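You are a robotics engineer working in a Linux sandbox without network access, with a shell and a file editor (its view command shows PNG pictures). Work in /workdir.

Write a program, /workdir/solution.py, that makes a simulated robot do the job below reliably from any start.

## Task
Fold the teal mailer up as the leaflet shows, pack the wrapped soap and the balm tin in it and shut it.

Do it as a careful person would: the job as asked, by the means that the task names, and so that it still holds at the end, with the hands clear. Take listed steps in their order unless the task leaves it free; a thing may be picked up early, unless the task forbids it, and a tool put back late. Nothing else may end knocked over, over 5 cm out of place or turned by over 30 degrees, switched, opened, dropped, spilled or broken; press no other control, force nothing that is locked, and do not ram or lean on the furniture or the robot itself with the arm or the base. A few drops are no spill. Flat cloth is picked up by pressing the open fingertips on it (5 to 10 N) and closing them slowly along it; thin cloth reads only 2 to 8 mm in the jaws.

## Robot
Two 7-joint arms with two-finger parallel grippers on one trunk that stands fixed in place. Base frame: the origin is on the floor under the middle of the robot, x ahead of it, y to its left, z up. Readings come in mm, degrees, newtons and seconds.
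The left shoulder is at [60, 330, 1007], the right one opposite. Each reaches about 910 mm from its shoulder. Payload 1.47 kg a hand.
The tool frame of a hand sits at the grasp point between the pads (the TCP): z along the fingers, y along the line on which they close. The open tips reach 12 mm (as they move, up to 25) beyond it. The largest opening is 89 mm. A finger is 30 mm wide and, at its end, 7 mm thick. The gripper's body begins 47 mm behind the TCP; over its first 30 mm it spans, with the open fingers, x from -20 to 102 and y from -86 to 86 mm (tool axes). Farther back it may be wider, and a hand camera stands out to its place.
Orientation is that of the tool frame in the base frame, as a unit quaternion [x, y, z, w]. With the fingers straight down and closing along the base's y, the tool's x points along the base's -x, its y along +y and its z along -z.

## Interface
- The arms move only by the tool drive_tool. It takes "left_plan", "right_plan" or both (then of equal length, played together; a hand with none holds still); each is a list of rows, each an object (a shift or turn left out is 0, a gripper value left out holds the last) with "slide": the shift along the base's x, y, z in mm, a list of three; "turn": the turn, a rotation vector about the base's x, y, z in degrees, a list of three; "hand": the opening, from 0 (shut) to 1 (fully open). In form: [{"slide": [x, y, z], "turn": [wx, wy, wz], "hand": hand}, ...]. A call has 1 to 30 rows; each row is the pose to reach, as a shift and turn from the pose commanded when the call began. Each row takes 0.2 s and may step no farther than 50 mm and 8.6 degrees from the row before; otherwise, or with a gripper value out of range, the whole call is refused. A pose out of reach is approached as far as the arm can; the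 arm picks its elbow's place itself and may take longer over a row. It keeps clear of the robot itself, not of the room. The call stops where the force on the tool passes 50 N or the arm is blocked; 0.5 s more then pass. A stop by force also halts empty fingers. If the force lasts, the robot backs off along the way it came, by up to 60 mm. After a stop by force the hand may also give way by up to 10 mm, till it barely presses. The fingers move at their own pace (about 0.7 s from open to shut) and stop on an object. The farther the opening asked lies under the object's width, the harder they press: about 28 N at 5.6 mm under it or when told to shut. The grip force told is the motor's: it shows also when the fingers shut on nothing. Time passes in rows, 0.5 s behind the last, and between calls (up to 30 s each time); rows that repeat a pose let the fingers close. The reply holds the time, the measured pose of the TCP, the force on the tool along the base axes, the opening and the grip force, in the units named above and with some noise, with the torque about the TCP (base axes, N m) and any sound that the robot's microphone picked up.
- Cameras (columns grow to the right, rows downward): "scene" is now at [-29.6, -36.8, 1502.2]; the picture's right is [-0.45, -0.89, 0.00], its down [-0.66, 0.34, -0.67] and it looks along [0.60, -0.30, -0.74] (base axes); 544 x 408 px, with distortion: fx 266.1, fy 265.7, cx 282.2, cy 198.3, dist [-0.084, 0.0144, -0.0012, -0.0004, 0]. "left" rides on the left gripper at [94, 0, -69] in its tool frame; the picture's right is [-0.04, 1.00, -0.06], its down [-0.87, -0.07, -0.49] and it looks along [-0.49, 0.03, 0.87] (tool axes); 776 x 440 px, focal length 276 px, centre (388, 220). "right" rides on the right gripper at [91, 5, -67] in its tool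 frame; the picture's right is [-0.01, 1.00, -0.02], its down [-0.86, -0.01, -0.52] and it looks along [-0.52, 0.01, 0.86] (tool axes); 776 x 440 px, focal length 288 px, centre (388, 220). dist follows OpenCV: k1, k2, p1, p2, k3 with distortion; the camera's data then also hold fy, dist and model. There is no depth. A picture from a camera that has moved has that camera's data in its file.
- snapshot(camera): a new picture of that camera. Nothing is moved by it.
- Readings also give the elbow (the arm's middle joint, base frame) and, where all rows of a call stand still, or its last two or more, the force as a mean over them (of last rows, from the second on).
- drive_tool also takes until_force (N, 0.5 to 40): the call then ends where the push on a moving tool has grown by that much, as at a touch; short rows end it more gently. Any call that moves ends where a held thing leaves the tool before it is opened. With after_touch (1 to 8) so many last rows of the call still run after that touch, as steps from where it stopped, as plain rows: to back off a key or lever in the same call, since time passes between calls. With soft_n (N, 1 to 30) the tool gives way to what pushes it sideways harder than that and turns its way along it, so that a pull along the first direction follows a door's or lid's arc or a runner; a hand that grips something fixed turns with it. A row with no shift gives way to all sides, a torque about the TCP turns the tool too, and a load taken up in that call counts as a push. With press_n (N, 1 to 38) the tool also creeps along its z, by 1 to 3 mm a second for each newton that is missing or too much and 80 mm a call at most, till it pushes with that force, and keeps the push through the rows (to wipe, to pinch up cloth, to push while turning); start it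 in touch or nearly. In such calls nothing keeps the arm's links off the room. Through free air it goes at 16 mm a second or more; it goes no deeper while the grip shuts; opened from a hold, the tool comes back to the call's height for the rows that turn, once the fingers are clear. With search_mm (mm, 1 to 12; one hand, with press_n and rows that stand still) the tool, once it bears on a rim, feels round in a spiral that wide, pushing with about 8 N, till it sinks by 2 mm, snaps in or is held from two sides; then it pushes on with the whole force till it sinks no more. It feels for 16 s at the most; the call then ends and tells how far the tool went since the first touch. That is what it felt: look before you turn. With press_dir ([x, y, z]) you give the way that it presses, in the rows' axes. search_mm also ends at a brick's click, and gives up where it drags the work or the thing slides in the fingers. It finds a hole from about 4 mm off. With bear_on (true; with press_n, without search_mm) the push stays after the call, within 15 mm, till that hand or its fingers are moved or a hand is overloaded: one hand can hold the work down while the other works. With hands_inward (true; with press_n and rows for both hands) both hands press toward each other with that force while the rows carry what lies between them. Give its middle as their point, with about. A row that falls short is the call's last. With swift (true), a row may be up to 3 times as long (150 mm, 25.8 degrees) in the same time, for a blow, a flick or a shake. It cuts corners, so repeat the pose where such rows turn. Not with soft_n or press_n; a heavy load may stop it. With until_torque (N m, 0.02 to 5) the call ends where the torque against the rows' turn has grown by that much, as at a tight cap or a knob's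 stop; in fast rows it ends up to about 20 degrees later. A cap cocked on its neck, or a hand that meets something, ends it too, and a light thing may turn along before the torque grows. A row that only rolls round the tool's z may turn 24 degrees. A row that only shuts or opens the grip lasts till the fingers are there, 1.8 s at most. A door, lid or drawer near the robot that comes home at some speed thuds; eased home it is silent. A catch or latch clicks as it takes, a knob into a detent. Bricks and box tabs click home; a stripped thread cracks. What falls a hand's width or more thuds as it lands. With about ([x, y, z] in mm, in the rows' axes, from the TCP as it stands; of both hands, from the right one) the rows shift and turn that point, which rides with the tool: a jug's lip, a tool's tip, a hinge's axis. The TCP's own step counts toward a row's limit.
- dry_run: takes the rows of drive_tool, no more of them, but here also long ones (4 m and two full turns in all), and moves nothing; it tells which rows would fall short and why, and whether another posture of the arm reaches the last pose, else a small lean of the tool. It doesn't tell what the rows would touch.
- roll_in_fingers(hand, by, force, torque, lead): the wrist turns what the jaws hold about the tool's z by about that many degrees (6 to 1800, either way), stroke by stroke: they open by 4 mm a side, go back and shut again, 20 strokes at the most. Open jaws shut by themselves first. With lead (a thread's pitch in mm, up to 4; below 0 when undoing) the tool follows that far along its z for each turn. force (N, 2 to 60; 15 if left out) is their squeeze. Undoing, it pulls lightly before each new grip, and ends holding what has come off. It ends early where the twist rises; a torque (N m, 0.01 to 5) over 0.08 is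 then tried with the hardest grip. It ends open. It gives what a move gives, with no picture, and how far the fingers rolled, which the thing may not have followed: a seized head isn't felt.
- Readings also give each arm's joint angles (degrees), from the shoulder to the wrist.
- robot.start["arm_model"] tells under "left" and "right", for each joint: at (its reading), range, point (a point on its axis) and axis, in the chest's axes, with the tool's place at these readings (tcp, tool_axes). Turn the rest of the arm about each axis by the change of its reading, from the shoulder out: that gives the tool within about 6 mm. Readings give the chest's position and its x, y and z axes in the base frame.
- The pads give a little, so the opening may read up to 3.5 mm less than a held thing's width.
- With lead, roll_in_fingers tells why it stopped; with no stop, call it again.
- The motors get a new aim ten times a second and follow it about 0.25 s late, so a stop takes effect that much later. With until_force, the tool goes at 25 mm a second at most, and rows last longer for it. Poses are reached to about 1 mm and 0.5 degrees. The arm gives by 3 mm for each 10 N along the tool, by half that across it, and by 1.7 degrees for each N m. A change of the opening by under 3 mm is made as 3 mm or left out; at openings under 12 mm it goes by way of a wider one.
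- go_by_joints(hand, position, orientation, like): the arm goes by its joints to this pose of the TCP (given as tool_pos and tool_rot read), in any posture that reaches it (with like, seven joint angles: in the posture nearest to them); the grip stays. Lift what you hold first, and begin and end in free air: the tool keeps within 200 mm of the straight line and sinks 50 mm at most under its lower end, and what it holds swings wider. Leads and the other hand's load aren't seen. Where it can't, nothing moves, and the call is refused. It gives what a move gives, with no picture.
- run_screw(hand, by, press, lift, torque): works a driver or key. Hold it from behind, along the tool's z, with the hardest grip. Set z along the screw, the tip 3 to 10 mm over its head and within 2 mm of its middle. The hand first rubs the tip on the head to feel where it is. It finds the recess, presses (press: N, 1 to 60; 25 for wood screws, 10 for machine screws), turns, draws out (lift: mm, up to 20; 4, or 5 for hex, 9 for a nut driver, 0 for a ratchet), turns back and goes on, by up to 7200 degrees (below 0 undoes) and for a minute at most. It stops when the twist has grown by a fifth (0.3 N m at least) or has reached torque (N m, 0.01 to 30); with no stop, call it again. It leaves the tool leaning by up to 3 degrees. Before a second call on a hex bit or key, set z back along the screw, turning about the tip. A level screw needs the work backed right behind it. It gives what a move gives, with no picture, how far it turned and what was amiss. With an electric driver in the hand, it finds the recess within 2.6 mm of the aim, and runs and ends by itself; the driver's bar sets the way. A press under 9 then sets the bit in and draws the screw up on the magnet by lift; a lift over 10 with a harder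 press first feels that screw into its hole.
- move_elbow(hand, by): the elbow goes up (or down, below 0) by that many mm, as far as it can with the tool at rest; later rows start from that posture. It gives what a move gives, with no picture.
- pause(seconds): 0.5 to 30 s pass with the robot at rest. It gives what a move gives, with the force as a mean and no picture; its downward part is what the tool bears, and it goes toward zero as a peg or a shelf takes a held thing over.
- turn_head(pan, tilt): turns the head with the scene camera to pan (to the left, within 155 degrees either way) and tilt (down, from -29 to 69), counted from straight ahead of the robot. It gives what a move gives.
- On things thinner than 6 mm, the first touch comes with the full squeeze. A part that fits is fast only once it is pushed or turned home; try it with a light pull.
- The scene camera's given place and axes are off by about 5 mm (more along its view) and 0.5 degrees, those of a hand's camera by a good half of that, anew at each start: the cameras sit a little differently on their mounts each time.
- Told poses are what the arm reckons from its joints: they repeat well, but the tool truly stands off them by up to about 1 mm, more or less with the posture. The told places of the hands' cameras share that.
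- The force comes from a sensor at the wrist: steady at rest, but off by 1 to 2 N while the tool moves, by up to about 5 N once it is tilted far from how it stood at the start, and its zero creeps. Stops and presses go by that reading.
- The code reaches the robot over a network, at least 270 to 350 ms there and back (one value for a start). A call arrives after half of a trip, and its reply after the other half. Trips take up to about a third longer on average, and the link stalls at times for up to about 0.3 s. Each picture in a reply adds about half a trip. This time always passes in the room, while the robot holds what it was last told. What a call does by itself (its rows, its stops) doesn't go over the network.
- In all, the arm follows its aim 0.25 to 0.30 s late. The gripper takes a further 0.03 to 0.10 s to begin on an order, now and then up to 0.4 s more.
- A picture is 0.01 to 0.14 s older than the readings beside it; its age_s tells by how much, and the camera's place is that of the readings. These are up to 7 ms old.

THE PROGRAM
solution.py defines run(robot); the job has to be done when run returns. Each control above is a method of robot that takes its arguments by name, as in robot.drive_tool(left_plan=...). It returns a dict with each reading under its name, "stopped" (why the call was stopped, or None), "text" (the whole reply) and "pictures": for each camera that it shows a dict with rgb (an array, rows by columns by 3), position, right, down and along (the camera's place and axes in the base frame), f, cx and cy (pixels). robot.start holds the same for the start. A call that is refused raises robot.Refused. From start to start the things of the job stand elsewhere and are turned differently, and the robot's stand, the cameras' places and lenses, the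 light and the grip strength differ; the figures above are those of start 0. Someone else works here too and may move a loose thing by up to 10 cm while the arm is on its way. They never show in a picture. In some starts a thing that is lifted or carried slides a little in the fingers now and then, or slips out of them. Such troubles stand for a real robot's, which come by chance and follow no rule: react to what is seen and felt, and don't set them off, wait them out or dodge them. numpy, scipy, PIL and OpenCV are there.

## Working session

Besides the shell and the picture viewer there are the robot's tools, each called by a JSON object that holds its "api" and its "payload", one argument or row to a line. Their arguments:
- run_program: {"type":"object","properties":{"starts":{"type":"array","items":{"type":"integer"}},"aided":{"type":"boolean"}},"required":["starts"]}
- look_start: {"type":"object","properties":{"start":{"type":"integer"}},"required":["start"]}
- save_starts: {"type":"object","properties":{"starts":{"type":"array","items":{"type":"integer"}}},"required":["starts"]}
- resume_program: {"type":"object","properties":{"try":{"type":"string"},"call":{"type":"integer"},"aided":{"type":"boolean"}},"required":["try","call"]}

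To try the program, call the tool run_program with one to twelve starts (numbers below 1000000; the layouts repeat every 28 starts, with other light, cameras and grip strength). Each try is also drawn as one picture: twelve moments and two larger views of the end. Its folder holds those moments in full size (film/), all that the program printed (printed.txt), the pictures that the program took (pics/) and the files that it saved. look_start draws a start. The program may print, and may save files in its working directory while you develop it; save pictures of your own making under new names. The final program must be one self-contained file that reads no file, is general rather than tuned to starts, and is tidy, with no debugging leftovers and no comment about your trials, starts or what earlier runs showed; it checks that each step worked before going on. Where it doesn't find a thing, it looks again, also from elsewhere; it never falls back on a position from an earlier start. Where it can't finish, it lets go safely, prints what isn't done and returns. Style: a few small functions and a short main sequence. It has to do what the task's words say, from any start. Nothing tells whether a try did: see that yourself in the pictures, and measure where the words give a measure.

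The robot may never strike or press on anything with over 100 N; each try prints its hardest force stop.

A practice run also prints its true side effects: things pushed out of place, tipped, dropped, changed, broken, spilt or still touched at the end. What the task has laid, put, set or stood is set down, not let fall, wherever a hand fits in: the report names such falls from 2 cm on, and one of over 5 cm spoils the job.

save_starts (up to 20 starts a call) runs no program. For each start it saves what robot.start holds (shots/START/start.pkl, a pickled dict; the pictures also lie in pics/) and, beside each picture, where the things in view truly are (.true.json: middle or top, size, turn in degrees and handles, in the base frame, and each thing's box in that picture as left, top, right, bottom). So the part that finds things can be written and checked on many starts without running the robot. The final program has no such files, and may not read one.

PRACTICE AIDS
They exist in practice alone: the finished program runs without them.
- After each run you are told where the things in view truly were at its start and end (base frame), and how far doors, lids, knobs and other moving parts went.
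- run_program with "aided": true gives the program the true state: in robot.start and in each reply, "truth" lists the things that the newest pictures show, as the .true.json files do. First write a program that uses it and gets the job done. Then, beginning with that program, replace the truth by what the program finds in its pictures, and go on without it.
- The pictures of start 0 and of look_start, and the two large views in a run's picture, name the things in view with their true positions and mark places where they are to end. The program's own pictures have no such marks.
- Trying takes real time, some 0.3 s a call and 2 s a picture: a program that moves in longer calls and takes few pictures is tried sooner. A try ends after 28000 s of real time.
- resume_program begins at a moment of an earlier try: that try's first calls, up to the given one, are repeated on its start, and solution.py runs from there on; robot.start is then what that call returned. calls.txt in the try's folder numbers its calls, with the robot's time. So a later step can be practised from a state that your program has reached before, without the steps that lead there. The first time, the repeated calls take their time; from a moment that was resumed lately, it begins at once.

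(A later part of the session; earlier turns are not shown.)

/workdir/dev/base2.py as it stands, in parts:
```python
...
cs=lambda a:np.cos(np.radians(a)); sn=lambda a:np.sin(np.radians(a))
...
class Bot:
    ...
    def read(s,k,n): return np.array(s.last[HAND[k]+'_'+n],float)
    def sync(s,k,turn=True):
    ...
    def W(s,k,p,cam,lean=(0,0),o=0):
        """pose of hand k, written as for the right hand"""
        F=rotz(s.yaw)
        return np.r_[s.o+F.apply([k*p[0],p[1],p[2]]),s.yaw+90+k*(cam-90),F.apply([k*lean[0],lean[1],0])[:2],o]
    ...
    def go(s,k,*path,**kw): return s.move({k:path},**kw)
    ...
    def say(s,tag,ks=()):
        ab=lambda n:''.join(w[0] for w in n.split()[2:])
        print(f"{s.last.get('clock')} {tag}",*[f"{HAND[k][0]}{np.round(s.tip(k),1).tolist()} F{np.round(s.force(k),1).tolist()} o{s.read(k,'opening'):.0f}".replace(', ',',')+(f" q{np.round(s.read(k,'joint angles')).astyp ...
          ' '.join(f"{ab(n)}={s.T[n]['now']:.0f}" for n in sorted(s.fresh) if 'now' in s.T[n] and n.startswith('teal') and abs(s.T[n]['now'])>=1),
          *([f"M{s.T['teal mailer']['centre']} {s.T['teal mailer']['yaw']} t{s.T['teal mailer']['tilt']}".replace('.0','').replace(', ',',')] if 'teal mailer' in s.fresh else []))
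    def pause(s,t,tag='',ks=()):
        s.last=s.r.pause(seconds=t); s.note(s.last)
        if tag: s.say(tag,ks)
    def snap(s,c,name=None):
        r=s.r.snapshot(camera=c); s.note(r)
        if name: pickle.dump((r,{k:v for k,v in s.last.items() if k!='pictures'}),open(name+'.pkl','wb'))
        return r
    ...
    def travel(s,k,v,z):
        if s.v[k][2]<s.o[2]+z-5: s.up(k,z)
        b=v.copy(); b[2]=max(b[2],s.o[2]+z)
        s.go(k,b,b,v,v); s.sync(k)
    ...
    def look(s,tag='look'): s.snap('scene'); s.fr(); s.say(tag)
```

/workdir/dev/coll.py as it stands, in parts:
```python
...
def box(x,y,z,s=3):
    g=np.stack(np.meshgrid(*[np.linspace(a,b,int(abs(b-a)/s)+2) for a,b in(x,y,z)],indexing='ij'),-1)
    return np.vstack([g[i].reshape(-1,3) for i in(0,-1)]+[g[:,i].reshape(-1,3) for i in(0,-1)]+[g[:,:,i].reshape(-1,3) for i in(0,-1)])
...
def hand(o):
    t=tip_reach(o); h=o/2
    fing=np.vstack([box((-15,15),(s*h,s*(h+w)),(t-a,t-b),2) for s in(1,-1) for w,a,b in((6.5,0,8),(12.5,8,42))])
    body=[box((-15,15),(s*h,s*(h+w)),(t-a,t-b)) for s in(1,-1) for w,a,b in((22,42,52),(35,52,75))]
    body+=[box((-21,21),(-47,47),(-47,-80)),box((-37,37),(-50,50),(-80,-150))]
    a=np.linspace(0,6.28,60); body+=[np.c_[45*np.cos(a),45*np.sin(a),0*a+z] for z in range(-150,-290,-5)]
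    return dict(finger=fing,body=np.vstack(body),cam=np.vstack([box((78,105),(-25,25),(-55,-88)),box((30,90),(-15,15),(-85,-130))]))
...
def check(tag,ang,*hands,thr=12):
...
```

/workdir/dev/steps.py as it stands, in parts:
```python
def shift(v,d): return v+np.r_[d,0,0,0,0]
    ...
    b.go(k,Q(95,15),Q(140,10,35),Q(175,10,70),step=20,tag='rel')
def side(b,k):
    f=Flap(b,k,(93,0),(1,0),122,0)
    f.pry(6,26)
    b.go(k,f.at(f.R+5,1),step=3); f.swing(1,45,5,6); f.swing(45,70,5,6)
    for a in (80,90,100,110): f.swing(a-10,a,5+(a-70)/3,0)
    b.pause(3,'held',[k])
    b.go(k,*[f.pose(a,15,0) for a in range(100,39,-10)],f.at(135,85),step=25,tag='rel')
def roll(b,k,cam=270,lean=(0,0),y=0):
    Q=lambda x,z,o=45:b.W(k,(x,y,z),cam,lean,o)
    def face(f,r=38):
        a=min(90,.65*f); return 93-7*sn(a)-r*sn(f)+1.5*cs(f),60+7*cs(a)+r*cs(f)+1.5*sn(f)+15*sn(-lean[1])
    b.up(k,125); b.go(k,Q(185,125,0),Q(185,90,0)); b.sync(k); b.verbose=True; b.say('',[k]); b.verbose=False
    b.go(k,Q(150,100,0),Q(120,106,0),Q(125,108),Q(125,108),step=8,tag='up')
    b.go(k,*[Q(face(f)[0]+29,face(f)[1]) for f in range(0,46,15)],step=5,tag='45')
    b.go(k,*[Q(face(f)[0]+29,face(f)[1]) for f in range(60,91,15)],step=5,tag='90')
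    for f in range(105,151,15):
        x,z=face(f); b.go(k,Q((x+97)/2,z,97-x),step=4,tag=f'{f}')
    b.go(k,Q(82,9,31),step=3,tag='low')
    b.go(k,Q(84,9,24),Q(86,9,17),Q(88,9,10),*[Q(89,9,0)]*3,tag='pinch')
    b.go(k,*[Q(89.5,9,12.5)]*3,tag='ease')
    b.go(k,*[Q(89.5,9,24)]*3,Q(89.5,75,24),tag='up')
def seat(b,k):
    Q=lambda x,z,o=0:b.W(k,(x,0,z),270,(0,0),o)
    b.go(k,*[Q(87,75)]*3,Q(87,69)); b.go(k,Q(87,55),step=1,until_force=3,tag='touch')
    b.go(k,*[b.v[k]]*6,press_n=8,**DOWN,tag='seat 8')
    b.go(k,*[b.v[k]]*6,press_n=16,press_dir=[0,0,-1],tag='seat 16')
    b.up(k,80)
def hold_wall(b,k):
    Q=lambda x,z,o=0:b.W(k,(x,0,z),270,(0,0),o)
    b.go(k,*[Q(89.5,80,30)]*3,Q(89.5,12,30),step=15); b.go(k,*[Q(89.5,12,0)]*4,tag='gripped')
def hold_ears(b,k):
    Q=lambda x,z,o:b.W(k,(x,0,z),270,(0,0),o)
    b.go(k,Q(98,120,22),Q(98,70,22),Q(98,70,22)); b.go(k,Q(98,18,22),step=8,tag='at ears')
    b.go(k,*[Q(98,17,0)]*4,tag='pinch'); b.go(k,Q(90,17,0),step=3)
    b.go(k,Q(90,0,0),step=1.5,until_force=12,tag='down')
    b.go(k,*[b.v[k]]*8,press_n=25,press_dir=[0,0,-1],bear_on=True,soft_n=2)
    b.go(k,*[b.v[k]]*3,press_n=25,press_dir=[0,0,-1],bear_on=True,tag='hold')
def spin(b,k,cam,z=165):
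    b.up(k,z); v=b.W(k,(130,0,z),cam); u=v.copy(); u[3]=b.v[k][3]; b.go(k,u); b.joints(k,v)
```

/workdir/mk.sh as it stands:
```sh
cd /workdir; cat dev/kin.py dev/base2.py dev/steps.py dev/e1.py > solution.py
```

```bash
cd /workdir && head -24 runs/047_start16/printed.txt | cut -c1-200; sed -n 213,245p runs/047_start16/calls.txt | tr '\n' ';'
```

```text
464.5 look bw=88 fw=90 lbe=90 lfe=90 l=3 rfe=90 riw=101 row=90 rwt=78 M[479,-166,735] -112 t0
   ! heard: click, click
469.8 touch r[86.6,0.0,62.6] F[0.6,0.4,0.0] o0 bw=88 fw=90 lbe=90 lfe=90 riw=98 row=90 rwt=81 M[479,-166,735] -112 t0
471.8 seat 8 r[85.6,0.6,62.3] F[1.5,-2.6,8.3] o0 bw=88 fw=90 lbe=90 lfe=90 riw=98 row=90 rwt=81 M[479,-166,735] -112 t0
473.8 seat 16 r[84.9,1.0,60.8] F[1.8,-5.3,15.7] o0 bw=88 fw=90 lbe=90 lfe=90 riw=89 row=90 rwt=92 M[480,-166,735] -112 t0
479.2 gripped r[89.6,-0.2,11.9] F[2.6,1.0,-0.3] o9 bw=88 fw=90 lbe=90 lfe=90 riw=90 row=90 rwt=91 M[480,-166,735] -112 t0
481.8 look bw=88 fw=90 lbe=78 lfe=82 l=3 riw=90 row=90 rwt=91 M[479,-165,734] -112 t0
484.1 moved r[89.4,-0.6,12.1] F[0.4,0.4,-0.4] o9 bw=88 fw=90 lbe=78 lfe=82 l=3 riw=90 row=90 rwt=91 M[479,-189,734] -112 t0
joints -1 [42.0, 30.0, -2.0, 83.0, 1.0, 67.0, 108.0] 0.0 [40.0, 31.0, 0.0, 82.0, 0.0, 67.0, 108.0] None
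493.1 look bw=88 fw=90 lbe=78 lfe=82 l=4 riw=90 row=90 rwt=91 tf=-1 M[479,-189,734] -112 t0
502.8 slide l[230.0,0.4,0.0] F[4.1,-1.4,3.4] o0 bw=88 fw=90 lbe=78 l=4 riw=90 row=90 rwt=91 M[479,-190,734] -112 t0
504.2 slide l[229.8,0.7,0.1] F[5.7,-0.7,3.4] o0 bw=88 fw=90 lbe=78 l=4 riw=90 row=90 rwt=91 M[478,-190,734] -112 t0
507.7 pry l[226.2,0.6,25.9] F[4.4,0.0,1.0] o0 bw=88 fw=90 lbe=78 liw=6 low=6 lwt=7 l=4 riw=90 row=90 rwt=91 M[478,-191,734] -112 t0
511.1 pry l[215.9,-0.3,52.1] F[3.7,0.4,1.5] o0 bw=88 fw=90 lbe=78 liw=12 low=13 lwt=13 l=4 riw=90 row=90 rwt=91 M[478,-190,734] -112 t0
516.9 let go bw=88 fw=90 lbe=78 l=4 riw=90 row=90 rwt=91 M[479,-189,734] -112 t0
523.6 swing l[193.5,-0.0,80.7] F[0.2,0.1,0.4] o0 bw=88 fw=90 lbe=78 lfe=82 riw=90 row=90 rwt=91 M[479,-189,734] -112 t0
526.5 swing l[149.2,-0.0,109.7] F[-0.0,0.4,0.3] o0 bw=88 fw=90 lbe=78 lfe=82 l=4 riw=90 row=90 rwt=91 M[479,-189,734] -112 t0
528.3 swing l[128.2,-0.7,112.8] F[-0.3,0.1,0.6] o0 bw=88 fw=90 lbe=78 lfe=82 l=4 riw=90 row=90 rwt=91 M[479,-189,734] -112 t0
530.1 swing l[107.5,-0.4,111.0] F[0.1,0.4,0.3] o0 bw=88 fw=90 lbe=78 lfe=82 l=4 riw=90 row=90 rwt=91 tf=-1 M[479,-189,734] -112 t0
532.0 swing l[89.1,-0.1,106.6] F[-0.0,0.4,0.1] o0 bw=88 fw=90 lbe=78 lfe=82 l=4 riw=90 row=90 rwt=91 tf=-1 M[479,-189,734] -112 t0
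533.8 swing l[72.8,0.3,99.2] F[-0.1,0.4,0.3] o0 bw=88 fw=90 lbe=78 lfe=82 l=4 riw=90 row=90 rwt=91 tf=-1 M[479,-189,734] -112 t0
537.6 held l[72.7,0.2,99.2] F[-0.0,0.4,0.2] o0 bw=88 fw=90 lbe=78 lfe=82 l=4 riw=90 row=90 rwt=91 tf=-1 M[479,-189,734] -112 t0
540.2 rel l[243.2,-0.6,83.9] F[-0.1,0.5,0.2] o0 bw=88 fw=90 l=4 riw=90 row=90 rwt=91 M[479,-189,734] -112 t0
540.2 look bw=88 fw=90 l=4 riw=90 row=90 rwt=91 M[479,-189,734] -112 t0
213 464.8 s snapshot;214 465.3 s snapshot;215 467.1 s drive_tool;216 469.8 s drive_tool;217 471.8 s drive_tool;218 473.8 s drive_tool;219 475.0 s drive_tool;220 477.4 s drive_tool;221 479.2 s drive_tool;222 481.8 s drive_tool;223 482.1 s snapshot;224 484.1 s drive_tool;225 485.3 s drive_tool;226 487.1 s drive_tool;227 493.1 s go_by_joints;228 493.4 s snapshot;229 496.4 s drive_tool;230 499.2 s drive_tool;231 502.8 s drive_tool;232 504.2 s drive_tool;233 507.7 s drive_tool;234 511.1 s drive_tool;235 514.9 s pause;236 516.9 s drive_tool;237 518.6 s drive_tool;238 523.6 s drive_tool;239 526.5 s drive_tool;240 528.3 s drive_tool;241 530.1 s drive_tool;242 532.0 s drive_tool;243 533.8 s drive_tool;244 537.6 s pause;245 540.2 s drive_tool;
```

```bash
cd /workdir
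python3 - <<'E'
s=open('/workdir/dev/steps.py').read()
a=s.index("def side("); e=s.index("def roll")
s=s[:a]+"""def side(b,k,h=45):
    v=b.v[-k].copy(); b.go(-k,shift(v,(0,0,h)),step=8,tag='box up')
    def P(a,r,d): return b.W(k,(93+15+r*cs(a),0,h+r*sn(a)-d),0)
    b.travel(k,P(0,137,12),120)
    b.go(k,P(0,119,12),step=2,tag='push')
    for a0,a1 in ((0,12),(12,24),(24,36),(36,48),(48,70),(70,90),(90,100),(100,108)):
        b.go(k,*[P(a,np.interp(a,(0,40,70),(119,118,118)),np.interp(a,(45,90),(12,18))) for a in np.arange(a0+2,a1+1,2)],tag='swing')
    b.pause(3,'held',[k])
    b.go(k,*[P(a,125,18) for a in range(100,29,-10)],P(30,150,0),step=25,tag='rel')
    b.go(-k,v,step=8,tag='box down')
"""+s[e:]
open('/workdir/dev/steps.py','w').write(s)
E
cat > dev/e1.py <<'E'
def run(robot):
    b=Bot(robot); b.look(); b.v[1][6]=0; b.snap('right')
    side(b,-1); b.look()
    spin(b,-1,270); b.look(); b.snap('left')
    roll(b,-1); seat(b,-1); b.look()
E
sh mk.sh
```

```text
(no output)
```

{"api": "resume_program", "payload": {
  "try": "047_start16",
  "call": 228,
  "aided": true
}}

```text
start 16: the program ran to its end; ended at 575 s after 41 calls; force stops 0; side effects: gift box flap is still touched; gift box right side is still touched; gift box right inner is still touched; picture: runs/048_start16/film.png
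truly, at the start (base frame, mm): teal mailer middle [493.0, -183.0, 734.0], turned -96.0 degrees; wrapped soap middle [441.0, -495.0, 742.0], turned 11.0 degrees; teal mailer inside top [497.0, -184.0, 736.0], turned -96.0 degrees; balm tin middle [528.0, -449.0, 742.0], turned -9.0 degrees; teal mailer left front ear middle [422.0, -60.0, 734.0], turned to -0.0 degrees (shut 90.0, open 0.0); teal mailer left outer wall middle [507.0, -61.0, 734.0], turned to -0.0 degrees (shut 90.0, open 0.0); teal mailer left wall top middle [510.0, -28.0, 734.0], turned to 0.0 degrees (shut 90.0, open 0.0); teal mailer left inner wall middle [514.0, 4.0, 734.0], turned to 0.0 degrees (shut 90.0, open 0.0); teal mailer front wall middle [408.0, -174.0, 734.0], turned to 0.0 degrees (shut 90.0, open 0.0); teal mailer left back ear middle [590.0, -78.0, 734.0], turned to 0.0 degrees (shut 90.0, open 0.0); teal mailer back wall middle [579.0, -193.0, 734.0], turned to -0.0 degrees (shut 90.0, open 0.0); scrap tin middle [518.0, 116.0, 746.0], turned -140.0 degrees; teal mailer right inner wall middle [473.0, -370.0, 734.0], turned to 0.0 degrees (shut 90.0, open 0.0); teal mailer right front ear middle [396.0, -288.0, 734.0], turned to -0.0 degrees (shut 90.0, open 0.0); teal mailer left lid wing middle [675.0, -99.0, 734.0], turned to 0.0 degrees (shut 90.0, open 0.0); teal mailer right outer wall middle [480.0, -305.0, 734.0], turned to -0.0 degrees (shut 90.0, open 0.0)
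truly, at the end (base frame, mm): teal mailer middle [479.0, -188.0, 735.0], turned -112.0 degrees; wrapped soap middle [441.0, -495.0, 742.0], turned 11.0 degrees; teal mailer inside top [483.0, -190.0, 736.0], turned -112.0 degrees; balm tin middle [528.0, -449.0, 742.0], turned -9.0 degrees; teal mailer right inner wall middle [447.0, -269.0, 765.0], turned to 89.9 degrees (shut 90.0, open 0.0); teal mailer right outer wall middle [445.0, -275.0, 764.0], turned to 89.7 degrees (shut 90.0, open 0.0); teal mailer right wall top middle [446.0, -272.0, 794.0], turned to 90.6 degrees (shut 90.0, open 0.0); teal mailer right front ear middle [416.0, -260.0, 763.0], turned to 89.5 degrees (shut 90.0, open 0.0); teal mailer left wall top middle [513.0, -105.0, 794.0], turned to 92.5 degrees (shut 90.0, open 0.0); teal mailer right back ear middle [476.0, -284.0, 763.0], turned to 89.5 degrees (shut 90.0, open 0.0); teal mailer left inner wall middle [512.0, -108.0, 764.0], turned to 86.8 degrees (shut 90.0, open 0.0); teal mailer left outer wall middle [514.0, -102.0, 764.0], turned to 89.5 degrees (shut 90.0, open 0.0); teal mailer left lid wing middle [572.0, -114.0, 849.0], turned to -0.8 degrees (shut 90.0, open 0.0); teal mailer left front ear middle [484.0, -93.0, 763.0], turned to 89.5 degrees (shut 90.0, open 0.0); teal mailer left back ear middle [543.0, -117.0, 763.0], turned to 89.5 degrees (shut 90.0, open 0.0); teal mailer right lid wing middle [494.0, -306.0, 849.0], turned to -0.7 degrees (shut 90.0, open 0.0)
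truly, parts that move: teal mailer left front ear turns from 90 (shut) to 0 (open) degrees: -0 at the start, -0 to 90.2 on the way, 89.5 at the end; teal mailer left outer wall turns from 90 (shut) to 0 (open) degrees: -0 at the start, -0 to 90.4 on the way, 89.5 at the end; teal mailer left wall top turns from 90 (shut) to 0 (open) degrees: 0 at the start, 0 to 99.3 on the way, 92.5 at the end; teal mailer left inner wall turns from 90 (shut) to 0 (open) degrees: 0 at the start, 0 to 108.2 on the way, 86.8 at the end; teal mailer front wall turns from 90 (shut) to 0 (open) degrees: 0 at the start, 0 to 90.5 on the way, 89.6 at the end; teal mailer left back ear turns from 90 (shut) to 0 (open) degrees: 0 at the start, 0 to 90.3 on the way, 89.5 at the end; teal mailer back wall turns from 90 (shut) to 0 (open) degrees: -0 at the start, -0 to 87.8 on the way, 87.7 at the end; teal mailer right inner wall turns from 90 (shut) to 0 (open) degrees: 0 at the start, 0 to 101.4 on the way, 89.9 at the end
ints -1 [39.0, 30.0, 2.0, 83.0, -1.0, 67.0, -161.0] 0.0 [38.0, 30.0, 4.0, 83.0, -2.0, 67.0, -160.0] None
538.8 look bw=88 fw=90 lbe=84 liw=1 lwt=19 l=4 rfe=90 riw=90 row=90 rwt=91 tf=-1 M[479,-189,734] -112 t0
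542.6  l[185.4,-0.8,90.1] F[-0.1,0.7,0.7] o0 q[34,32,2,94,-1,55,-166] bw=88 fw=90 liw=1 low=48 lwt=19 rbe=90 rfe=90 riw=90 row=90 rwt=91 M[479,-189,734] -112 t0
545.6 up l[124.7,0.2,107.9] F[0.2,0.7,0.1] o46 bw=88 fw=90 liw=3 low=81 lwt=23 rbe=90 rfe=90 riw=90 row=90 rwt=91 M[479,-189,735] -112 t0
548.4 45 l[93.4,0.2,94.6] F[1.5,0.7,1.5] o45 lbe=90 lfe=90 liw=9 low=90 lwt=35 rbe=90 rfe=90 riw=90 row=90 rwt=91 M[479,-189,735] -112 t0
551.1 90 l[83.0,5.1,71.6] F[8.9,1.2,8.6] o46 lbe=90 lfe=90 liw=11 low=90 lwt=68 rbe=90 rfe=90 riw=90 row=90 rwt=91 M[480,-192,736] -113 t1
552.5 105 l[81.3,7.9,64.0] F[13.8,-0.5,13.0] o49 lbe=90 lfe=90 liw=10 low=90 lwt=78 rbe=90 rfe=90 riw=90 row=90 rwt=91 M[481,-194,735] -114 t0
554.0 120 l[80.9,11.2,61.1] F[13.4,-1.0,21.1] o46 lbe=89 lfe=90 liw=10 low=89 lwt=84 rbe=90 rfe=90 riw=90 row=90 rwt=91 M[481,-194,734] -114 t0
555.6 135 l[76.1,-0.2,34.6] F[-1.5,0.2,0.7] o40 fw=90 lbe=90 lfe=90 liw=30 low=90 lwt=99 rbe=90 rfe=90 riw=90 row=90 rwt=91 M[480,-188,734] -112 t0
556.8 150 l[80.5,1.3,29.4] F[-1.0,0.2,2.9] o30 lbe=90 lfe=90 liw=46 low=90 lwt=99 rbe=90 rfe=90 riw=90 row=90 rwt=91 M[480,-189,734] -112 t0
559.1 low l[81.7,0.0,9.5] F[-1.4,0.8,2.3] o30 bw=88 fw=90 lbe=90 lfe=90 liw=60 low=90 lwt=99 rbe=90 rfe=90 riw=90 row=90 rwt=91 M[479,-189,734] -112 t0
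561.1 pinch l[89.9,0.6,10.5] F[0.9,-0.7,4.2] o9 lbe=90 lfe=90 liw=108 low=90 lwt=72 rbe=90 rfe=90 riw=90 row=90 rwt=91 M[480,-189,734] -112 t0
562.5 ease l[89.4,0.4,8.5] F[0.2,0.0,0.5] o12 lbe=90 lfe=90 liw=100 low=90 lwt=79 rbe=90 rfe=90 riw=90 row=90 rwt=91 M[479,-189,734] -112 t0
564.8 up l[89.1,-0.2,75.2] F[-0.2,0.2,0.1] o24 lbe=90 lfe=90 liw=99 low=90 lwt=80 rbe=90 rfe=90 riw=90 row=90 rwt=91 M[479,-189,734] -112 t0
   ! heard: click, click
569.0 touch l[86.5,-0.2,63.1] F[-0.1,0.0,1.4] o0 lbe=90 lfe=90 liw=99 low=90 lwt=80 rbe=90 rfe=90 riw=90 row=90 rwt=91 M[479,-189,734] -112 t0
571.0 seat 8 l[85.5,0.8,62.5] F[0.6,-1.9,7.2] o0 lbe=90 lfe=90 liw=99 low=90 lwt=80 rbe=90 rfe=90 riw=90 row=90 rwt=91 M[480,-189,734] -112 t0
573.1 seat 16 l[85.0,1.7,61.1] F[1.7,-5.1,16.3] o0 lbe=90 lfe=90 liw=88 low=90 lwt=93 rbe=90 rfe=90 riw=90 row=90 rwt=91 M[480,-189,734] -112 t0
574.1 look lbe=90 lfe=90 liw=87 low=90 lwt=92 rbe=90 rfe=90 riw=90 row=90 rwt=91 M[479,-188,735] -112 t0
```

```bash
cd /workdir && head -16 runs/048_start16/printed.txt | cut -c1-200; tail -3 runs/048_start16/calls.txt
```

```text
493.4 look bw=88 fw=90 lbe=78 lfe=82 l=4 rfe=90 riw=90 row=90 rwt=91 tf=-1 M[479,-189,734] -112 t0
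496.5 box up r[90.6,-0.2,55.7] F[0.9,0.5,-1.3] o9 bw=88 fw=90 lbe=78 lfe=82 l=4 rfe=90 riw=90 row=90 rwt=91 tf=-1 M[479,-189,778] -112 t0
502.1 push l[229.7,0.5,32.8] F[3.0,0.7,0.3] o0 bw=88 fw=90 lbe=78 l=4 rfe=90 riw=90 row=90 rwt=91 M[478,-190,777] -112 t1
504.1 swing l[227.3,1.1,57.5] F[2.8,0.8,0.4] o0 bw=88 fw=90 lbe=78 lfe=82 liw=5 low=7 lwt=5 l=4 rfe=90 riw=90 row=90 rwt=91 M[478,-190,777] -112 t0
506.2 swing l[218.4,1.1,81.1] F[3.1,0.5,1.0] o0 bw=88 fw=90 lbe=78 lfe=82 liw=10 low=13 lwt=11 l=4 rfe=90 riw=90 row=90 rwt=91 M[478,-190,777] -112 t1
508.2 swing l[206.2,1.0,102.5] F[2.5,0.4,0.9] o0 bw=88 fw=90 lbe=78 lfe=82 liw=13 low=22 lwt=14 rfe=90 riw=90 row=90 rwt=91 M[478,-190,777] -112 t1
510.2 swing l[186.8,0.6,120.7] F[1.4,0.7,0.4] o0 bw=88 fw=90 lbe=79 lfe=83 liw=14 low=26 lwt=29 rfe=90 riw=90 row=90 rwt=91 M[479,-189,778] -112 t0
513.3 swing l[148.4,0.9,140.9] F[1.6,0.8,1.0] o0 bw=87 fw=90 lbe=84 lfe=86 liw=12 low=46 lwt=36 rfe=90 riw=90 row=90 rwt=91 M[479,-189,777] -112 t0
516.9 swing l[108.9,0.9,145.2] F[0.6,0.5,1.3] o0 bw=87 fw=90 lbe=88 lfe=88 liw=9 low=72 lwt=33 rfe=90 riw=90 row=90 rwt=91 M[479,-189,777] -112 t1
518.8 swing l[88.7,0.6,143.0] F[0.5,0.4,1.4] o0 fw=90 lbe=89 lfe=89 liw=8 low=86 lwt=30 l=4 rfe=90 riw=90 row=90 rwt=91 M[479,-189,777] -112 t1
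520.4 swing l[72.5,0.6,139.3] F[1.7,0.7,1.1] o0 fw=90 lbe=90 lfe=90 liw=11 low=90 lwt=37 l=4 rfe=90 riw=90 row=90 rwt=91 M[479,-189,778] -112 t0
524.2 held l[72.7,0.6,139.5] F[1.2,0.3,1.3] o0 fw=90 lbe=90 lfe=90 liw=10 low=90 lwt=37 l=4 rfe=90 riw=90 row=90 rwt=91 M[479,-189,778] -112 t0
527.0 rel l[238.7,-0.1,119.6] F[-0.1,0.5,0.0] o0 bw=88 fw=90 lbe=84 liw=1 low=49 lwt=19 l=4 rfe=90 riw=90 row=90 rwt=91 M[479,-189,778] -112 t0
529.1 box down r[89.7,0.4,11.9] F[1.2,0.3,3.3] o9 bw=88 fw=90 liw=1 low=49 lwt=19 l=4 rfe=90 riw=90 row=90 rwt=91 M[480,-189,734] -112 t0
529.1 look bw=88 fw=90 liw=1 low=49 lwt=19 l=4 rfe=90 riw=90 row=90 rwt=91 M[479,-189,734] -112 t0
joints -1 [39.0, 30.0, 2.0, 83.0, -1.0, 67.0, -161.0] 0.0 [38.0, 30.0, 4.0, 83.0, -2.0, 67.0, -160.0] None
267 573.1 s drive_tool
268 574.1 s drive_tool
269 574.4 s snapshot
```

View /workdir/runs/048_start16/film.png

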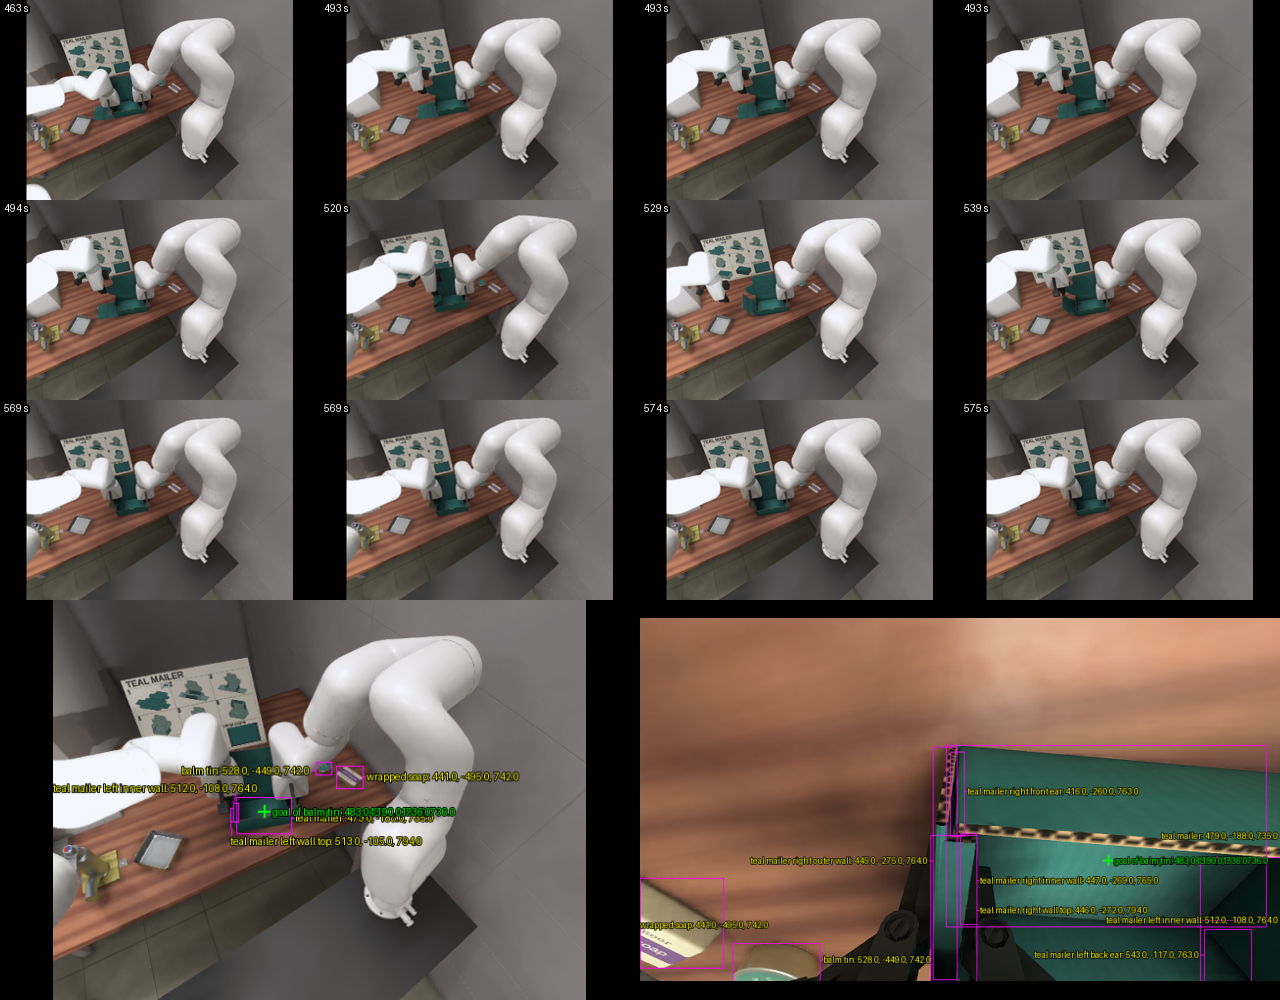

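```bash
cd /workdir && python3 - <<'E'
s=open('dev/coll.py').read()
a=s.index("    body=[box((-15,15)"); e=s.index("    body+=[box((-21")
s=s[:a]+"    body=[box((-15,15),(s*h,s*(h+w)),(t-a,t-b),2) for s in(1,-1) for w,a,b in((16,40,43),(19,43,46),(22,46,49),(25,49,52),(28,52,55),(33,55,70))]\n    body+=[box((-60,-30),(-12,12),(-118,-150))]\n"+s[e:]
open('dev/coll.py','w').write(s)
E
cat > /tmp/c1.py <<'E'
exec(open('/workdir/dev/coll.py').read())
box_={'front':90,'back':88,'lid':4}
for k in (1,-1):
    for n in('front ear','back ear','outer','top','inner'): box_[n,k]=90
for cam,lean in ((250,(15,-8)),(0,(8,-15))):
  for be,p in ((0,(120,78,103)),(45,(128,35,103)),(90,(97,15,103)),(120,(75,5,103)),(138,(62,10,103))):
    check(f'wing {cam} {be}',{**box_,('wing',-1):be},(-1,p,cam,lean,0),(1,(89.5,-10,25),270,(0,-6),10),thr=10)
for l in (0,6,10,14):
    w=59; 
    check(f'tin {l}',box_,(1,(38,2,11+w/2*sn(l)),270,(-l,-8),w+5),thr=14)
    w=54
    check(f'soap {l}',box_,(1,(-42,2,11+w/2*sn(l)),270,(l,-8),w+5),thr=14)
E
python3 /tmp/c1.py
```

```text
wing 250 0 -1finger-wing-1 -1; -1body-wing-1 -1; 1finger-front ear1 3; 1finger-back ear1 4; 1finger-outer1 0; 1finger-top1 1; 1finger-inner1 0; 1body-front ear1 8; 1body-outer1 4; 1body-top1 2; 1body-inner1 4; hands 121
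wing 250 45 -1finger-wing-1 -1; -1body-wing-1 1; 1finger-front ear1 3; 1finger-back ear1 4; 1finger-outer1 0; 1finger-top1 1; 1finger-inner1 0; 1body-front ear1 8; 1body-outer1 4; 1body-top1 2; 1body-inner1 4; hands 129
wing 250 90 -1finger-wing-1 0; -1body-wing-1 6; 1finger-front ear1 3; 1finger-back ear1 4; 1finger-outer1 0; 1finger-top1 1; 1finger-inner1 0; 1body-front ear1 8; 1body-outer1 4; 1body-top1 2; 1body-inner1 4; hands 100
wing 250 120 -1finger-wing-1 6; -1body-wing-1 10; 1finger-front ear1 3; 1finger-back ear1 4; 1finger-outer1 0; 1finger-top1 1; 1finger-inner1 0; 1body-front ear1 8; 1body-outer1 4; 1body-top1 2; 1body-inner1 4; hands 82
wing 250 138 -1finger-wing-1 5; -1body-tuck 5; -1body-wing-1 8; 1finger-front ear1 3; 1finger-back ear1 4; 1finger-outer1 0; 1finger-top1 1; 1finger-inner1 0; 1body-front ear1 8; 1body-outer1 4; 1body-top1 2; 1body-inner1 4; hands 69
wing 0 0 -1finger-wing-1 -1; -1body-wing-1 -1; 1finger-front ear1 3; 1finger-back ear1 4; 1finger-outer1 0; 1finger-top1 1; 1finger-inner1 0; 1body-front ear1 8; 1body-outer1 4; 1body-top1 2; 1body-inner1 4; hands 129
wing 0 45 -1finger-wing-1 -1; -1body-wing-1 -0; 1finger-front ear1 3; 1finger-back ear1 4; 1finger-outer1 0; 1finger-top1 1; 1finger-inner1 0; 1body-front ear1 8; 1body-outer1 4; 1body-top1 2; 1body-inner1 4; hands 133
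wing 0 90 -1finger-wing-1 -1; -1body-wing-1 4; 1finger-front ear1 3; 1finger-back ear1 4; 1finger-outer1 0; 1finger-top1 1; 1finger-inner1 0; 1body-front ear1 8; 1body-outer1 4; 1body-top1 2; 1body-inner1 4; hands 102
wing 0 120 -1finger-wing-1 2; -1body-wing-1 8; 1finger-front ear1 3; 1finger-back ear1 4; 1finger-outer1 0; 1finger-top1 1; 1finger-inner1 0; 1body-front ear1 8; 1body-outer1 4; 1body-top1 2; 1body-inner1 4; hands 80
wing 0 138 -1finger-wing-1 3; -1body-wing-1 10; 1finger-front ear1 3; 1finger-back ear1 4; 1finger-outer1 0; 1finger-top1 1; 1finger-inner1 0; 1body-front ear1 8; 1body-outer1 4; 1body-top1 2; 1body-inner1 4; hands 67
tin 0 1finger-base 6; 1finger-front ear1 6; 1finger-back ear1 6; 1finger-outer1 9; 1finger-top1 5; 1finger-inner1 2; 1body-lid 11; 1body-tuck 13; 1body-front ear1 1; 1body-back ear1 6; 1body-outer1 -1; 1body-top1 -1; 1body-inner1 -1
soap 0 1finger-base 6; 1finger-front ear-1 5; 1finger-back ear-1 5; 1finger-outer-1 8; 1finger-top-1 4; 1finger-inner-1 1; 1body-lid 12; 1body-tuck 13; 1body-front ear-1 1; 1body-back ear-1 5; 1body-outer-1 -1; 1body-top-1 -1; 1body-inner-1 -1
tin 6 1finger-base 5; 1finger-front ear1 7; 1finger-back ear1 7; 1finger-outer1 10; 1finger-top1 7; 1finger-inner1 3; 1body-lid 11; 1body-tuck 12; 1body-front ear1 9; 1body-outer1 6; 1body-top1 1; 1body-inner1 1
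soap 6 1finger-base 5; 1finger-front ear-1 5; 1finger-back ear-1 6; 1finger-outer-1 8; 1finger-top-1 6; 1finger-inner-1 2; 1body-lid 11; 1body-tuck 12; 1body-front ear-1 8; 1body-back ear-1 13; 1body-outer-1 4; 1body-top-1 -1; 1body-inner-1 -0
tin 10 1finger-base 4; 1finger-front ear1 8; 1finger-back ear1 8; 1finger-outer1 11; 1finger-top1 9; 1finger-inner1 4; 1body-lid 11; 1body-tuck 12; 1body-front ear1 14; 1body-outer1 12; 1body-top1 6; 1body-inner1 7
soap 10 1finger-base 4; 1finger-front ear-1 6; 1finger-back ear-1 7; 1finger-outer-1 9; 1finger-top-1 8; 1finger-inner-1 2; 1body-lid 11; 1body-tuck 12; 1body-front ear-1 12; 1body-outer-1 10; 1body-top-1 4; 1body-inner-1 5
tin 14 1finger-base 4; 1finger-front ear1 9; 1finger-back ear1 9; 1finger-outer1 12; 1finger-top1 11; 1finger-inner1 5; 1body-lid 11; 1body-tuck 12; 1body-top1 11; 1body-inner1 12
soap 14 1finger-base 4; 1finger-front ear-1 7; 1finger-back ear-1 8; 1finger-outer-1 10; 1finger-top-1 10; 1finger-inner-1 4; 1body-lid 11; 1body-tuck 12; 1body-top-1 9; 1body-inner-1 10
```

```bash
cd /workdir && python3 - <<'E'
s=open('/workdir/dev/steps.py').read()
a=s.index("def hold_wall("); e=s.index("def hold_ears")
s=s[:a]+"""def hold_wall(b,k):
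    Q=lambda x,z,o=0:b.W(k,(x,-10,z),270,(0,-4),o)
    b.go(k,Q(89.5,130,30),*[Q(89.5,80,30)]*3,Q(89.5,25,30),step=15); b.go(k,*[Q(89.5,25,0)]*4,tag='gripped')
def let_wall(b,k):
    v=b.v[k].copy(); v[6]=30; b.go(k,*[v]*4,b.W(k,(90,-20,75),270,(0,-4),30),b.W(k,(120,-20,130),260,(0,-4),30),step=15)
def wing(b,k):
    Q=lambda x,y,z=103:b.W(k,(x,y,z),250,(15,-8),0)
    b.go(k,Q(170,0,120),Q(170,95),Q(120,92)); b.sync(k); b.verbose=True; b.say('behind',[k]); b.verbose=False
    for p in ((124,60),(124,38),(110,22),(97,15),(75,10),(66,13),(61,16)): b.go(k,Q(*p),step=5,tag='wing')
    b.pause(6,'held',[k])
    b.go(k,Q(75,0),Q(110,-15),Q(130,-15,130),step=15,tag='rel')
"""+s[e:]
open('/workdir/dev/steps.py','w').write(s)
E
cat > dev/e1.py <<'E'
def run(robot):
    b=Bot(robot); b.look(); b.v[1][6]=0; b.snap('right'); b.snap('left')
    hold_wall(b,-1); let_wall(b,1); b.look()
    wing(b,1); b.look()
    b.go(1,b.W(1,(110,-30,130),270,(0,-4),0))
E
sh mk.sh
```

```text
(no output)
```

{"api": "resume_program", "payload": {
  "try": "048_start16",
  "call": 269,
  "aided": true
}}

```text
start 16: the program ran to its end; ended at 612 s after 19 calls; force stops 0; side effects: gift box left side is still touched; gift box left inner is still touched; picture: runs/049_start16/film.png
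truly, at the start (base frame, mm): teal mailer middle [493.0, -183.0, 734.0], turned -96.0 degrees; wrapped soap middle [441.0, -495.0, 742.0], turned 11.0 degrees; teal mailer inside top [497.0, -184.0, 736.0], turned -96.0 degrees; balm tin middle [528.0, -449.0, 742.0], turned -9.0 degrees; teal mailer left front ear middle [422.0, -60.0, 734.0], turned to -0.0 degrees (shut 90.0, open 0.0); teal mailer left outer wall middle [507.0, -61.0, 734.0], turned to -0.0 degrees (shut 90.0, open 0.0); teal mailer left wall top middle [510.0, -28.0, 734.0], turned to 0.0 degrees (shut 90.0, open 0.0); teal mailer left inner wall middle [514.0, 4.0, 734.0], turned to 0.0 degrees (shut 90.0, open 0.0); teal mailer front wall middle [408.0, -174.0, 734.0], turned to 0.0 degrees (shut 90.0, open 0.0); teal mailer left back ear middle [590.0, -78.0, 734.0], turned to 0.0 degrees (shut 90.0, open 0.0); teal mailer back wall middle [579.0, -193.0, 734.0], turned to -0.0 degrees (shut 90.0, open 0.0); scrap tin middle [518.0, 116.0, 746.0], turned -140.0 degrees; teal mailer right inner wall middle [473.0, -370.0, 734.0], turned to 0.0 degrees (shut 90.0, open 0.0); teal mailer right front ear middle [396.0, -288.0, 734.0], turned to -0.0 degrees (shut 90.0, open 0.0); teal mailer left lid wing middle [675.0, -99.0, 734.0], turned to 0.0 degrees (shut 90.0, open 0.0); teal mailer right outer wall middle [480.0, -305.0, 734.0], turned to -0.0 degrees (shut 90.0, open 0.0)
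truly, at the end (base frame, mm): teal mailer middle [479.0, -188.0, 734.0], turned -112.0 degrees; wrapped soap middle [441.0, -495.0, 742.0], turned 11.0 degrees; teal mailer inside top [483.0, -190.0, 736.0], turned -112.0 degrees; balm tin middle [528.0, -449.0, 742.0], turned -9.0 degrees; teal mailer left wall top middle [513.0, -105.0, 793.0], turned to 92.5 degrees (shut 90.0, open 0.0); teal mailer left outer wall middle [514.0, -102.0, 764.0], turned to 89.7 degrees (shut 90.0, open 0.0); teal mailer left inner wall middle [512.0, -108.0, 764.0], turned to 88.0 degrees (shut 90.0, open 0.0); teal mailer left front ear middle [484.0, -93.0, 763.0], turned to 89.5 degrees (shut 90.0, open 0.0); teal mailer right lid wing middle [475.0, -280.0, 847.0], turned to 79.1 degrees (shut 90.0, open 0.0); teal mailer left lid wing middle [566.0, -112.0, 849.0], turned to -0.8 degrees (shut 90.0, open 0.0); teal mailer right wall top middle [446.0, -272.0, 794.0], turned to 89.4 degrees (shut 90.0, open 0.0); teal mailer front wall middle [427.0, -167.0, 764.0], turned to 89.7 degrees (shut 90.0, open 0.0); teal mailer back wall middle [531.0, -209.0, 764.0], turned to 90.6 degrees (shut 90.0, open 0.0); teal mailer right front ear middle [416.0, -260.0, 763.0], turned to 89.5 degrees (shut 90.0, open 0.0); teal mailer right outer wall middle [444.0, -275.0, 764.0], turned to 89.5 degrees (shut 90.0, open 0.0); teal mailer lid middle [527.0, -208.0, 848.0], turned to 4.0 degrees (shut 90.0, open 0.0)
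truly, parts that move: teal mailer left front ear turns from 90 (shut) to 0 (open) degrees: -0 at the start, -0 to 90.1 on the way, 89.5 at the end; teal mailer left outer wall turns from 90 (shut) to 0 (open) degrees: -0 at the start, -0 to 90.4 on the way, 89.7 at the end; teal mailer left wall top turns from 90 (shut) to 0 (open) degrees: 0 at the start, 0 to 99.3 on the way, 92.5 at the end; teal mailer left inner wall turns from 90 (shut) to 0 (open) degrees: 0 at the start, 0 to 108.2 on the way, 88 at the end; teal mailer front wall turns from 90 (shut) to 0 (open) degrees: 0 at the start, 0 to 90.4 on the way, 89.7 at the end; teal mailer left back ear turns from 90 (shut) to 0 (open) degrees: 0 at the start, 0 to 90 on the way, 89.5 at the end; teal mailer back wall turns from 90 (shut) to 0 (open) degrees: -0 at the start, -0 to 91.3 on the way, 90.6 at the end; teal mailer right inner wall turns from 90 (shut) to 0 (open) degrees: 0 at the start, 0 to 89.9 on the way, 89.9 at the end
574.4 look lbe=90 lfe=90 liw=87 low=90 lwt=92 rbe=90 rfe=90 riw=90 row=90 rwt=91 M[479,-188,735] -112 t0
581.8 gripped l[90.0,-9.8,24.5] F[-0.6,0.4,0.4] o9 fw=90 lbe=90 lfe=90 liw=88 low=90 lwt=93 rbe=90 rfe=90 riw=90 row=90 rwt=91 M[479,-188,735] -112 t0
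585.6 look bw=89 fw=90 lbe=90 lfe=90 liw=88 low=90 lwt=93 rfe=90 riw=90 row=90 rwt=89 M[479,-188,735] -112 t0
588.9 behind r[120.1,92.2,102.5] F[0.4,0.1,-0.2] o0 q[18,0,-22,140,24,29,-162] bw=89 fw=90 lbe=90 lfe=90 liw=88 low=90 lwt=93 l=2 rbe=90 row=90 rwt=89 M[479,-188,735] -112 t0
591.3 wing r[124.0,60.2,103.1] F[0.6,1.4,-0.8] o0 bw=90 fw=90 lbe=90 lfe=90 liw=88 low=90 lwt=93 rbe=90 riw=90 row=90 rwt=89 M[478,-188,735] -113 t0
593.2 wing r[124.5,38.6,103.9] F[0.5,3.0,-0.8] o0 bw=91 fw=90 lbe=90 lfe=90 liw=88 low=90 lwt=93 rbe=90 riw=90 row=90 rwt=89 M[475,-188,735] -114 t0
595.0 wing r[110.9,22.4,103.2] F[1.9,2.0,-0.6] o0 fw=90 lbe=90 lfe=90 liw=88 low=90 lwt=93 rbe=90 rfe=90 riw=90 row=90 rwt=89 M[478,-187,735] -113 t0
596.4 wing r[97.2,14.9,102.9] F[2.2,1.2,-0.1] o0 fw=90 lbe=90 lfe=90 liw=88 low=90 lwt=93 rbe=90 rfe=90 riw=90 row=90 rwt=89 M[479,-188,736] -113 t1
598.3 wing r[75.6,9.9,103.0] F[3.0,0.1,-0.3] o0 lbe=90 lfe=90 liw=88 low=90 lwt=93 l=7 rbe=90 rfe=90 riw=90 row=90 rwt=89 M[480,-188,736] -112 t1
599.5 wing r[66.8,12.7,103.1] F[2.5,-0.1,-0.1] o0 fw=90 lbe=90 lfe=90 liw=88 low=90 lwt=92 l=5 rbe=90 riw=90 row=90 rwt=89 M[480,-188,736] -112 t1
600.7 wing r[61.4,15.3,103.2] F[1.9,-0.1,-0.6] o0 fw=90 lbe=90 lfe=90 liw=88 low=90 lwt=92 l=4 rbe=90 riw=90 row=90 rwt=89 M[480,-188,736] -112 t1
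607.5 held r[61.5,15.4,103.2] F[1.9,0.1,-0.6] o0 fw=90 lbe=90 lfe=90 liw=88 low=90 lwt=92 l=4 rbe=90 riw=90 row=90 rwt=89 M[480,-188,736] -112 t1
609.9 rel r[131.1,-14.8,129.9] F[0.6,0.1,-0.6] o0 bw=91 fw=90 lbe=90 lfe=90 liw=88 low=90 lwt=92 l=4 rfe=90 row=90 rwt=89 M[479,-189,734] -112 t0
609.9 look bw=91 fw=90 lbe=90 lfe=90 liw=88 low=90 lwt=92 l=4 rlw=79 row=90 rwt=89 M[479,-189,734] -112 t0
```

```bash
cd /workdir; tail -2 runs/049_start16/calls.txt
cat > dev/e1.py <<'E'
def run(robot):
    b=Bot(robot); b.look(); b.v[-1][6]=0; b.snap('right'); b.snap('left')
    hold_wall(b,1); let_wall(b,-1); b.look()
    wing(b,-1); b.look()
    let_wall(b,1); b.go(1,b.W(1,(180,-30,130),250,(0,0),0)); b.go(-1,b.W(-1,(180,-30,130),250,(0,0),0)); b.look()
    spin(b,1,180); spin(b,-1,180)
    b.snap('right'); b.snap('left'); b.look()
E
sh mk.sh
```

```text
287 610.2 s snapshot
288 612.2 s drive_tool
```

{"api": "resume_program", "payload": {
  "try": "049_start16",
  "call": 288,
  "aided": true
}}

```text
start 16: the program ran to its end; ended at 617 s after 4 calls; force stops 1, the hardest at 59 N; side effects: gift box left side is still touched; gift box left inner is still touched; picture: runs/050_start16/film.png
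truly, at the start (base frame, mm): teal mailer middle [493.0, -183.0, 734.0], turned -96.0 degrees; wrapped soap middle [441.0, -495.0, 742.0], turned 11.0 degrees; teal mailer inside top [497.0, -184.0, 736.0], turned -96.0 degrees; balm tin middle [528.0, -449.0, 742.0], turned -9.0 degrees; teal mailer left front ear middle [422.0, -60.0, 734.0], turned to -0.0 degrees (shut 90.0, open 0.0); teal mailer left outer wall middle [507.0, -61.0, 734.0], turned to -0.0 degrees (shut 90.0, open 0.0); teal mailer left wall top middle [510.0, -28.0, 734.0], turned to 0.0 degrees (shut 90.0, open 0.0); teal mailer left inner wall middle [514.0, 4.0, 734.0], turned to 0.0 degrees (shut 90.0, open 0.0); teal mailer front wall middle [408.0, -174.0, 734.0], turned to 0.0 degrees (shut 90.0, open 0.0); teal mailer left back ear middle [590.0, -78.0, 734.0], turned to 0.0 degrees (shut 90.0, open 0.0); teal mailer back wall middle [579.0, -193.0, 734.0], turned to -0.0 degrees (shut 90.0, open 0.0); scrap tin middle [518.0, 116.0, 746.0], turned -140.0 degrees; teal mailer right inner wall middle [473.0, -370.0, 734.0], turned to 0.0 degrees (shut 90.0, open 0.0); teal mailer right front ear middle [396.0, -288.0, 734.0], turned to -0.0 degrees (shut 90.0, open 0.0); teal mailer left lid wing middle [675.0, -99.0, 734.0], turned to 0.0 degrees (shut 90.0, open 0.0); teal mailer right outer wall middle [480.0, -305.0, 734.0], turned to -0.0 degrees (shut 90.0, open 0.0)
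truly, at the end (base frame, mm): teal mailer middle [485.0, -190.0, 738.0], turned -110.0 degrees; wrapped soap middle [441.0, -495.0, 742.0], turned 11.0 degrees; teal mailer inside top [489.0, -192.0, 740.0], turned -110.0 degrees; balm tin middle [528.0, -449.0, 742.0], turned -9.0 degrees; teal mailer left wall top middle [520.0, -107.0, 797.0], turned to 92.1 degrees (shut 90.0, open 0.0); teal mailer left inner wall middle [517.0, -110.0, 768.0], turned to 88.4 degrees (shut 90.0, open 0.0); teal mailer left outer wall middle [520.0, -104.0, 768.0], turned to 89.6 degrees (shut 90.0, open 0.0); teal mailer left front ear middle [489.0, -96.0, 769.0], turned to 89.5 degrees (shut 90.0, open 0.0); teal mailer right wall top middle [457.0, -276.0, 797.0], turned to 89.4 degrees (shut 90.0, open 0.0); teal mailer right front ear middle [426.0, -264.0, 769.0], turned to 89.5 degrees (shut 90.0, open 0.0); teal mailer right inner wall middle [457.0, -272.0, 768.0], turned to 89.9 degrees (shut 90.0, open 0.0); teal mailer right outer wall middle [454.0, -279.0, 768.0], turned to 89.5 degrees (shut 90.0, open 0.0); teal mailer left back ear middle [548.0, -118.0, 765.0], turned to 89.5 degrees (shut 90.0, open 0.0); teal mailer right lid wing middle [492.0, -285.0, 848.0], turned to 79.2 degrees (shut 90.0, open 0.0); teal mailer left lid wing middle [578.0, -115.0, 849.0], turned to -0.8 degrees (shut 90.0, open 0.0); teal mailer front wall middle [434.0, -171.0, 772.0], turned to 89.7 degrees (shut 90.0, open 0.0)
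truly, parts that move: teal mailer left front ear turns from 90 (shut) to 0 (open) degrees: -0 at the start, -0 to 89.8 on the way, 89.5 at the end; teal mailer left outer wall turns from 90 (shut) to 0 (open) degrees: -0 at the start, -0 to 90.3 on the way, 89.6 at the end; teal mailer left wall top turns from 90 (shut) to 0 (open) degrees: 0 at the start, 0 to 92.7 on the way, 92.1 at the end; teal mailer left inner wall turns from 90 (shut) to 0 (open) degrees: 0 at the start, 0 to 88.4 on the way, 88.4 at the end; teal mailer front wall turns from 90 (shut) to 0 (open) degrees: 0 at the start, 0 to 89.7 on the way, 89.7 at the end; teal mailer left back ear turns from 90 (shut) to 0 (open) degrees: 0 at the start, 0 to 89.8 on the way, 89.5 at the end; teal mailer back wall turns from 90 (shut) to 0 (open) degrees: -0 at the start, -0 to 91.3 on the way, 88.4 at the end; teal mailer right inner wall turns from 90 (shut) to 0 (open) degrees: 0 at the start, 0 to 89.9 on the way, 89.9 at the end
612.2 look bw=91 fw=90 lbe=90 lfe=90 liw=88 low=90 lwt=92 l=4 rfe=90 row=90 rwt=89 M[479,-188,734] -112 t0
   ! stopped in row 12 (right hand): the force on the tool passed its limit at 59 N (the readings are from after the stop); the commanded pose is now the measured one
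617.0 EXIT r[83.1,-2.4,52.9] F[0.8,0.1,-0.8] o30 q[15,-2,-5,152,-9,23,-139] bw=88 fw=90 lfe=90 liw=88 low=90 lwt=92 rfe=90 riw=90 rlw=79 row=90 rwt=89 M[485,-191,739] -110 t4
```

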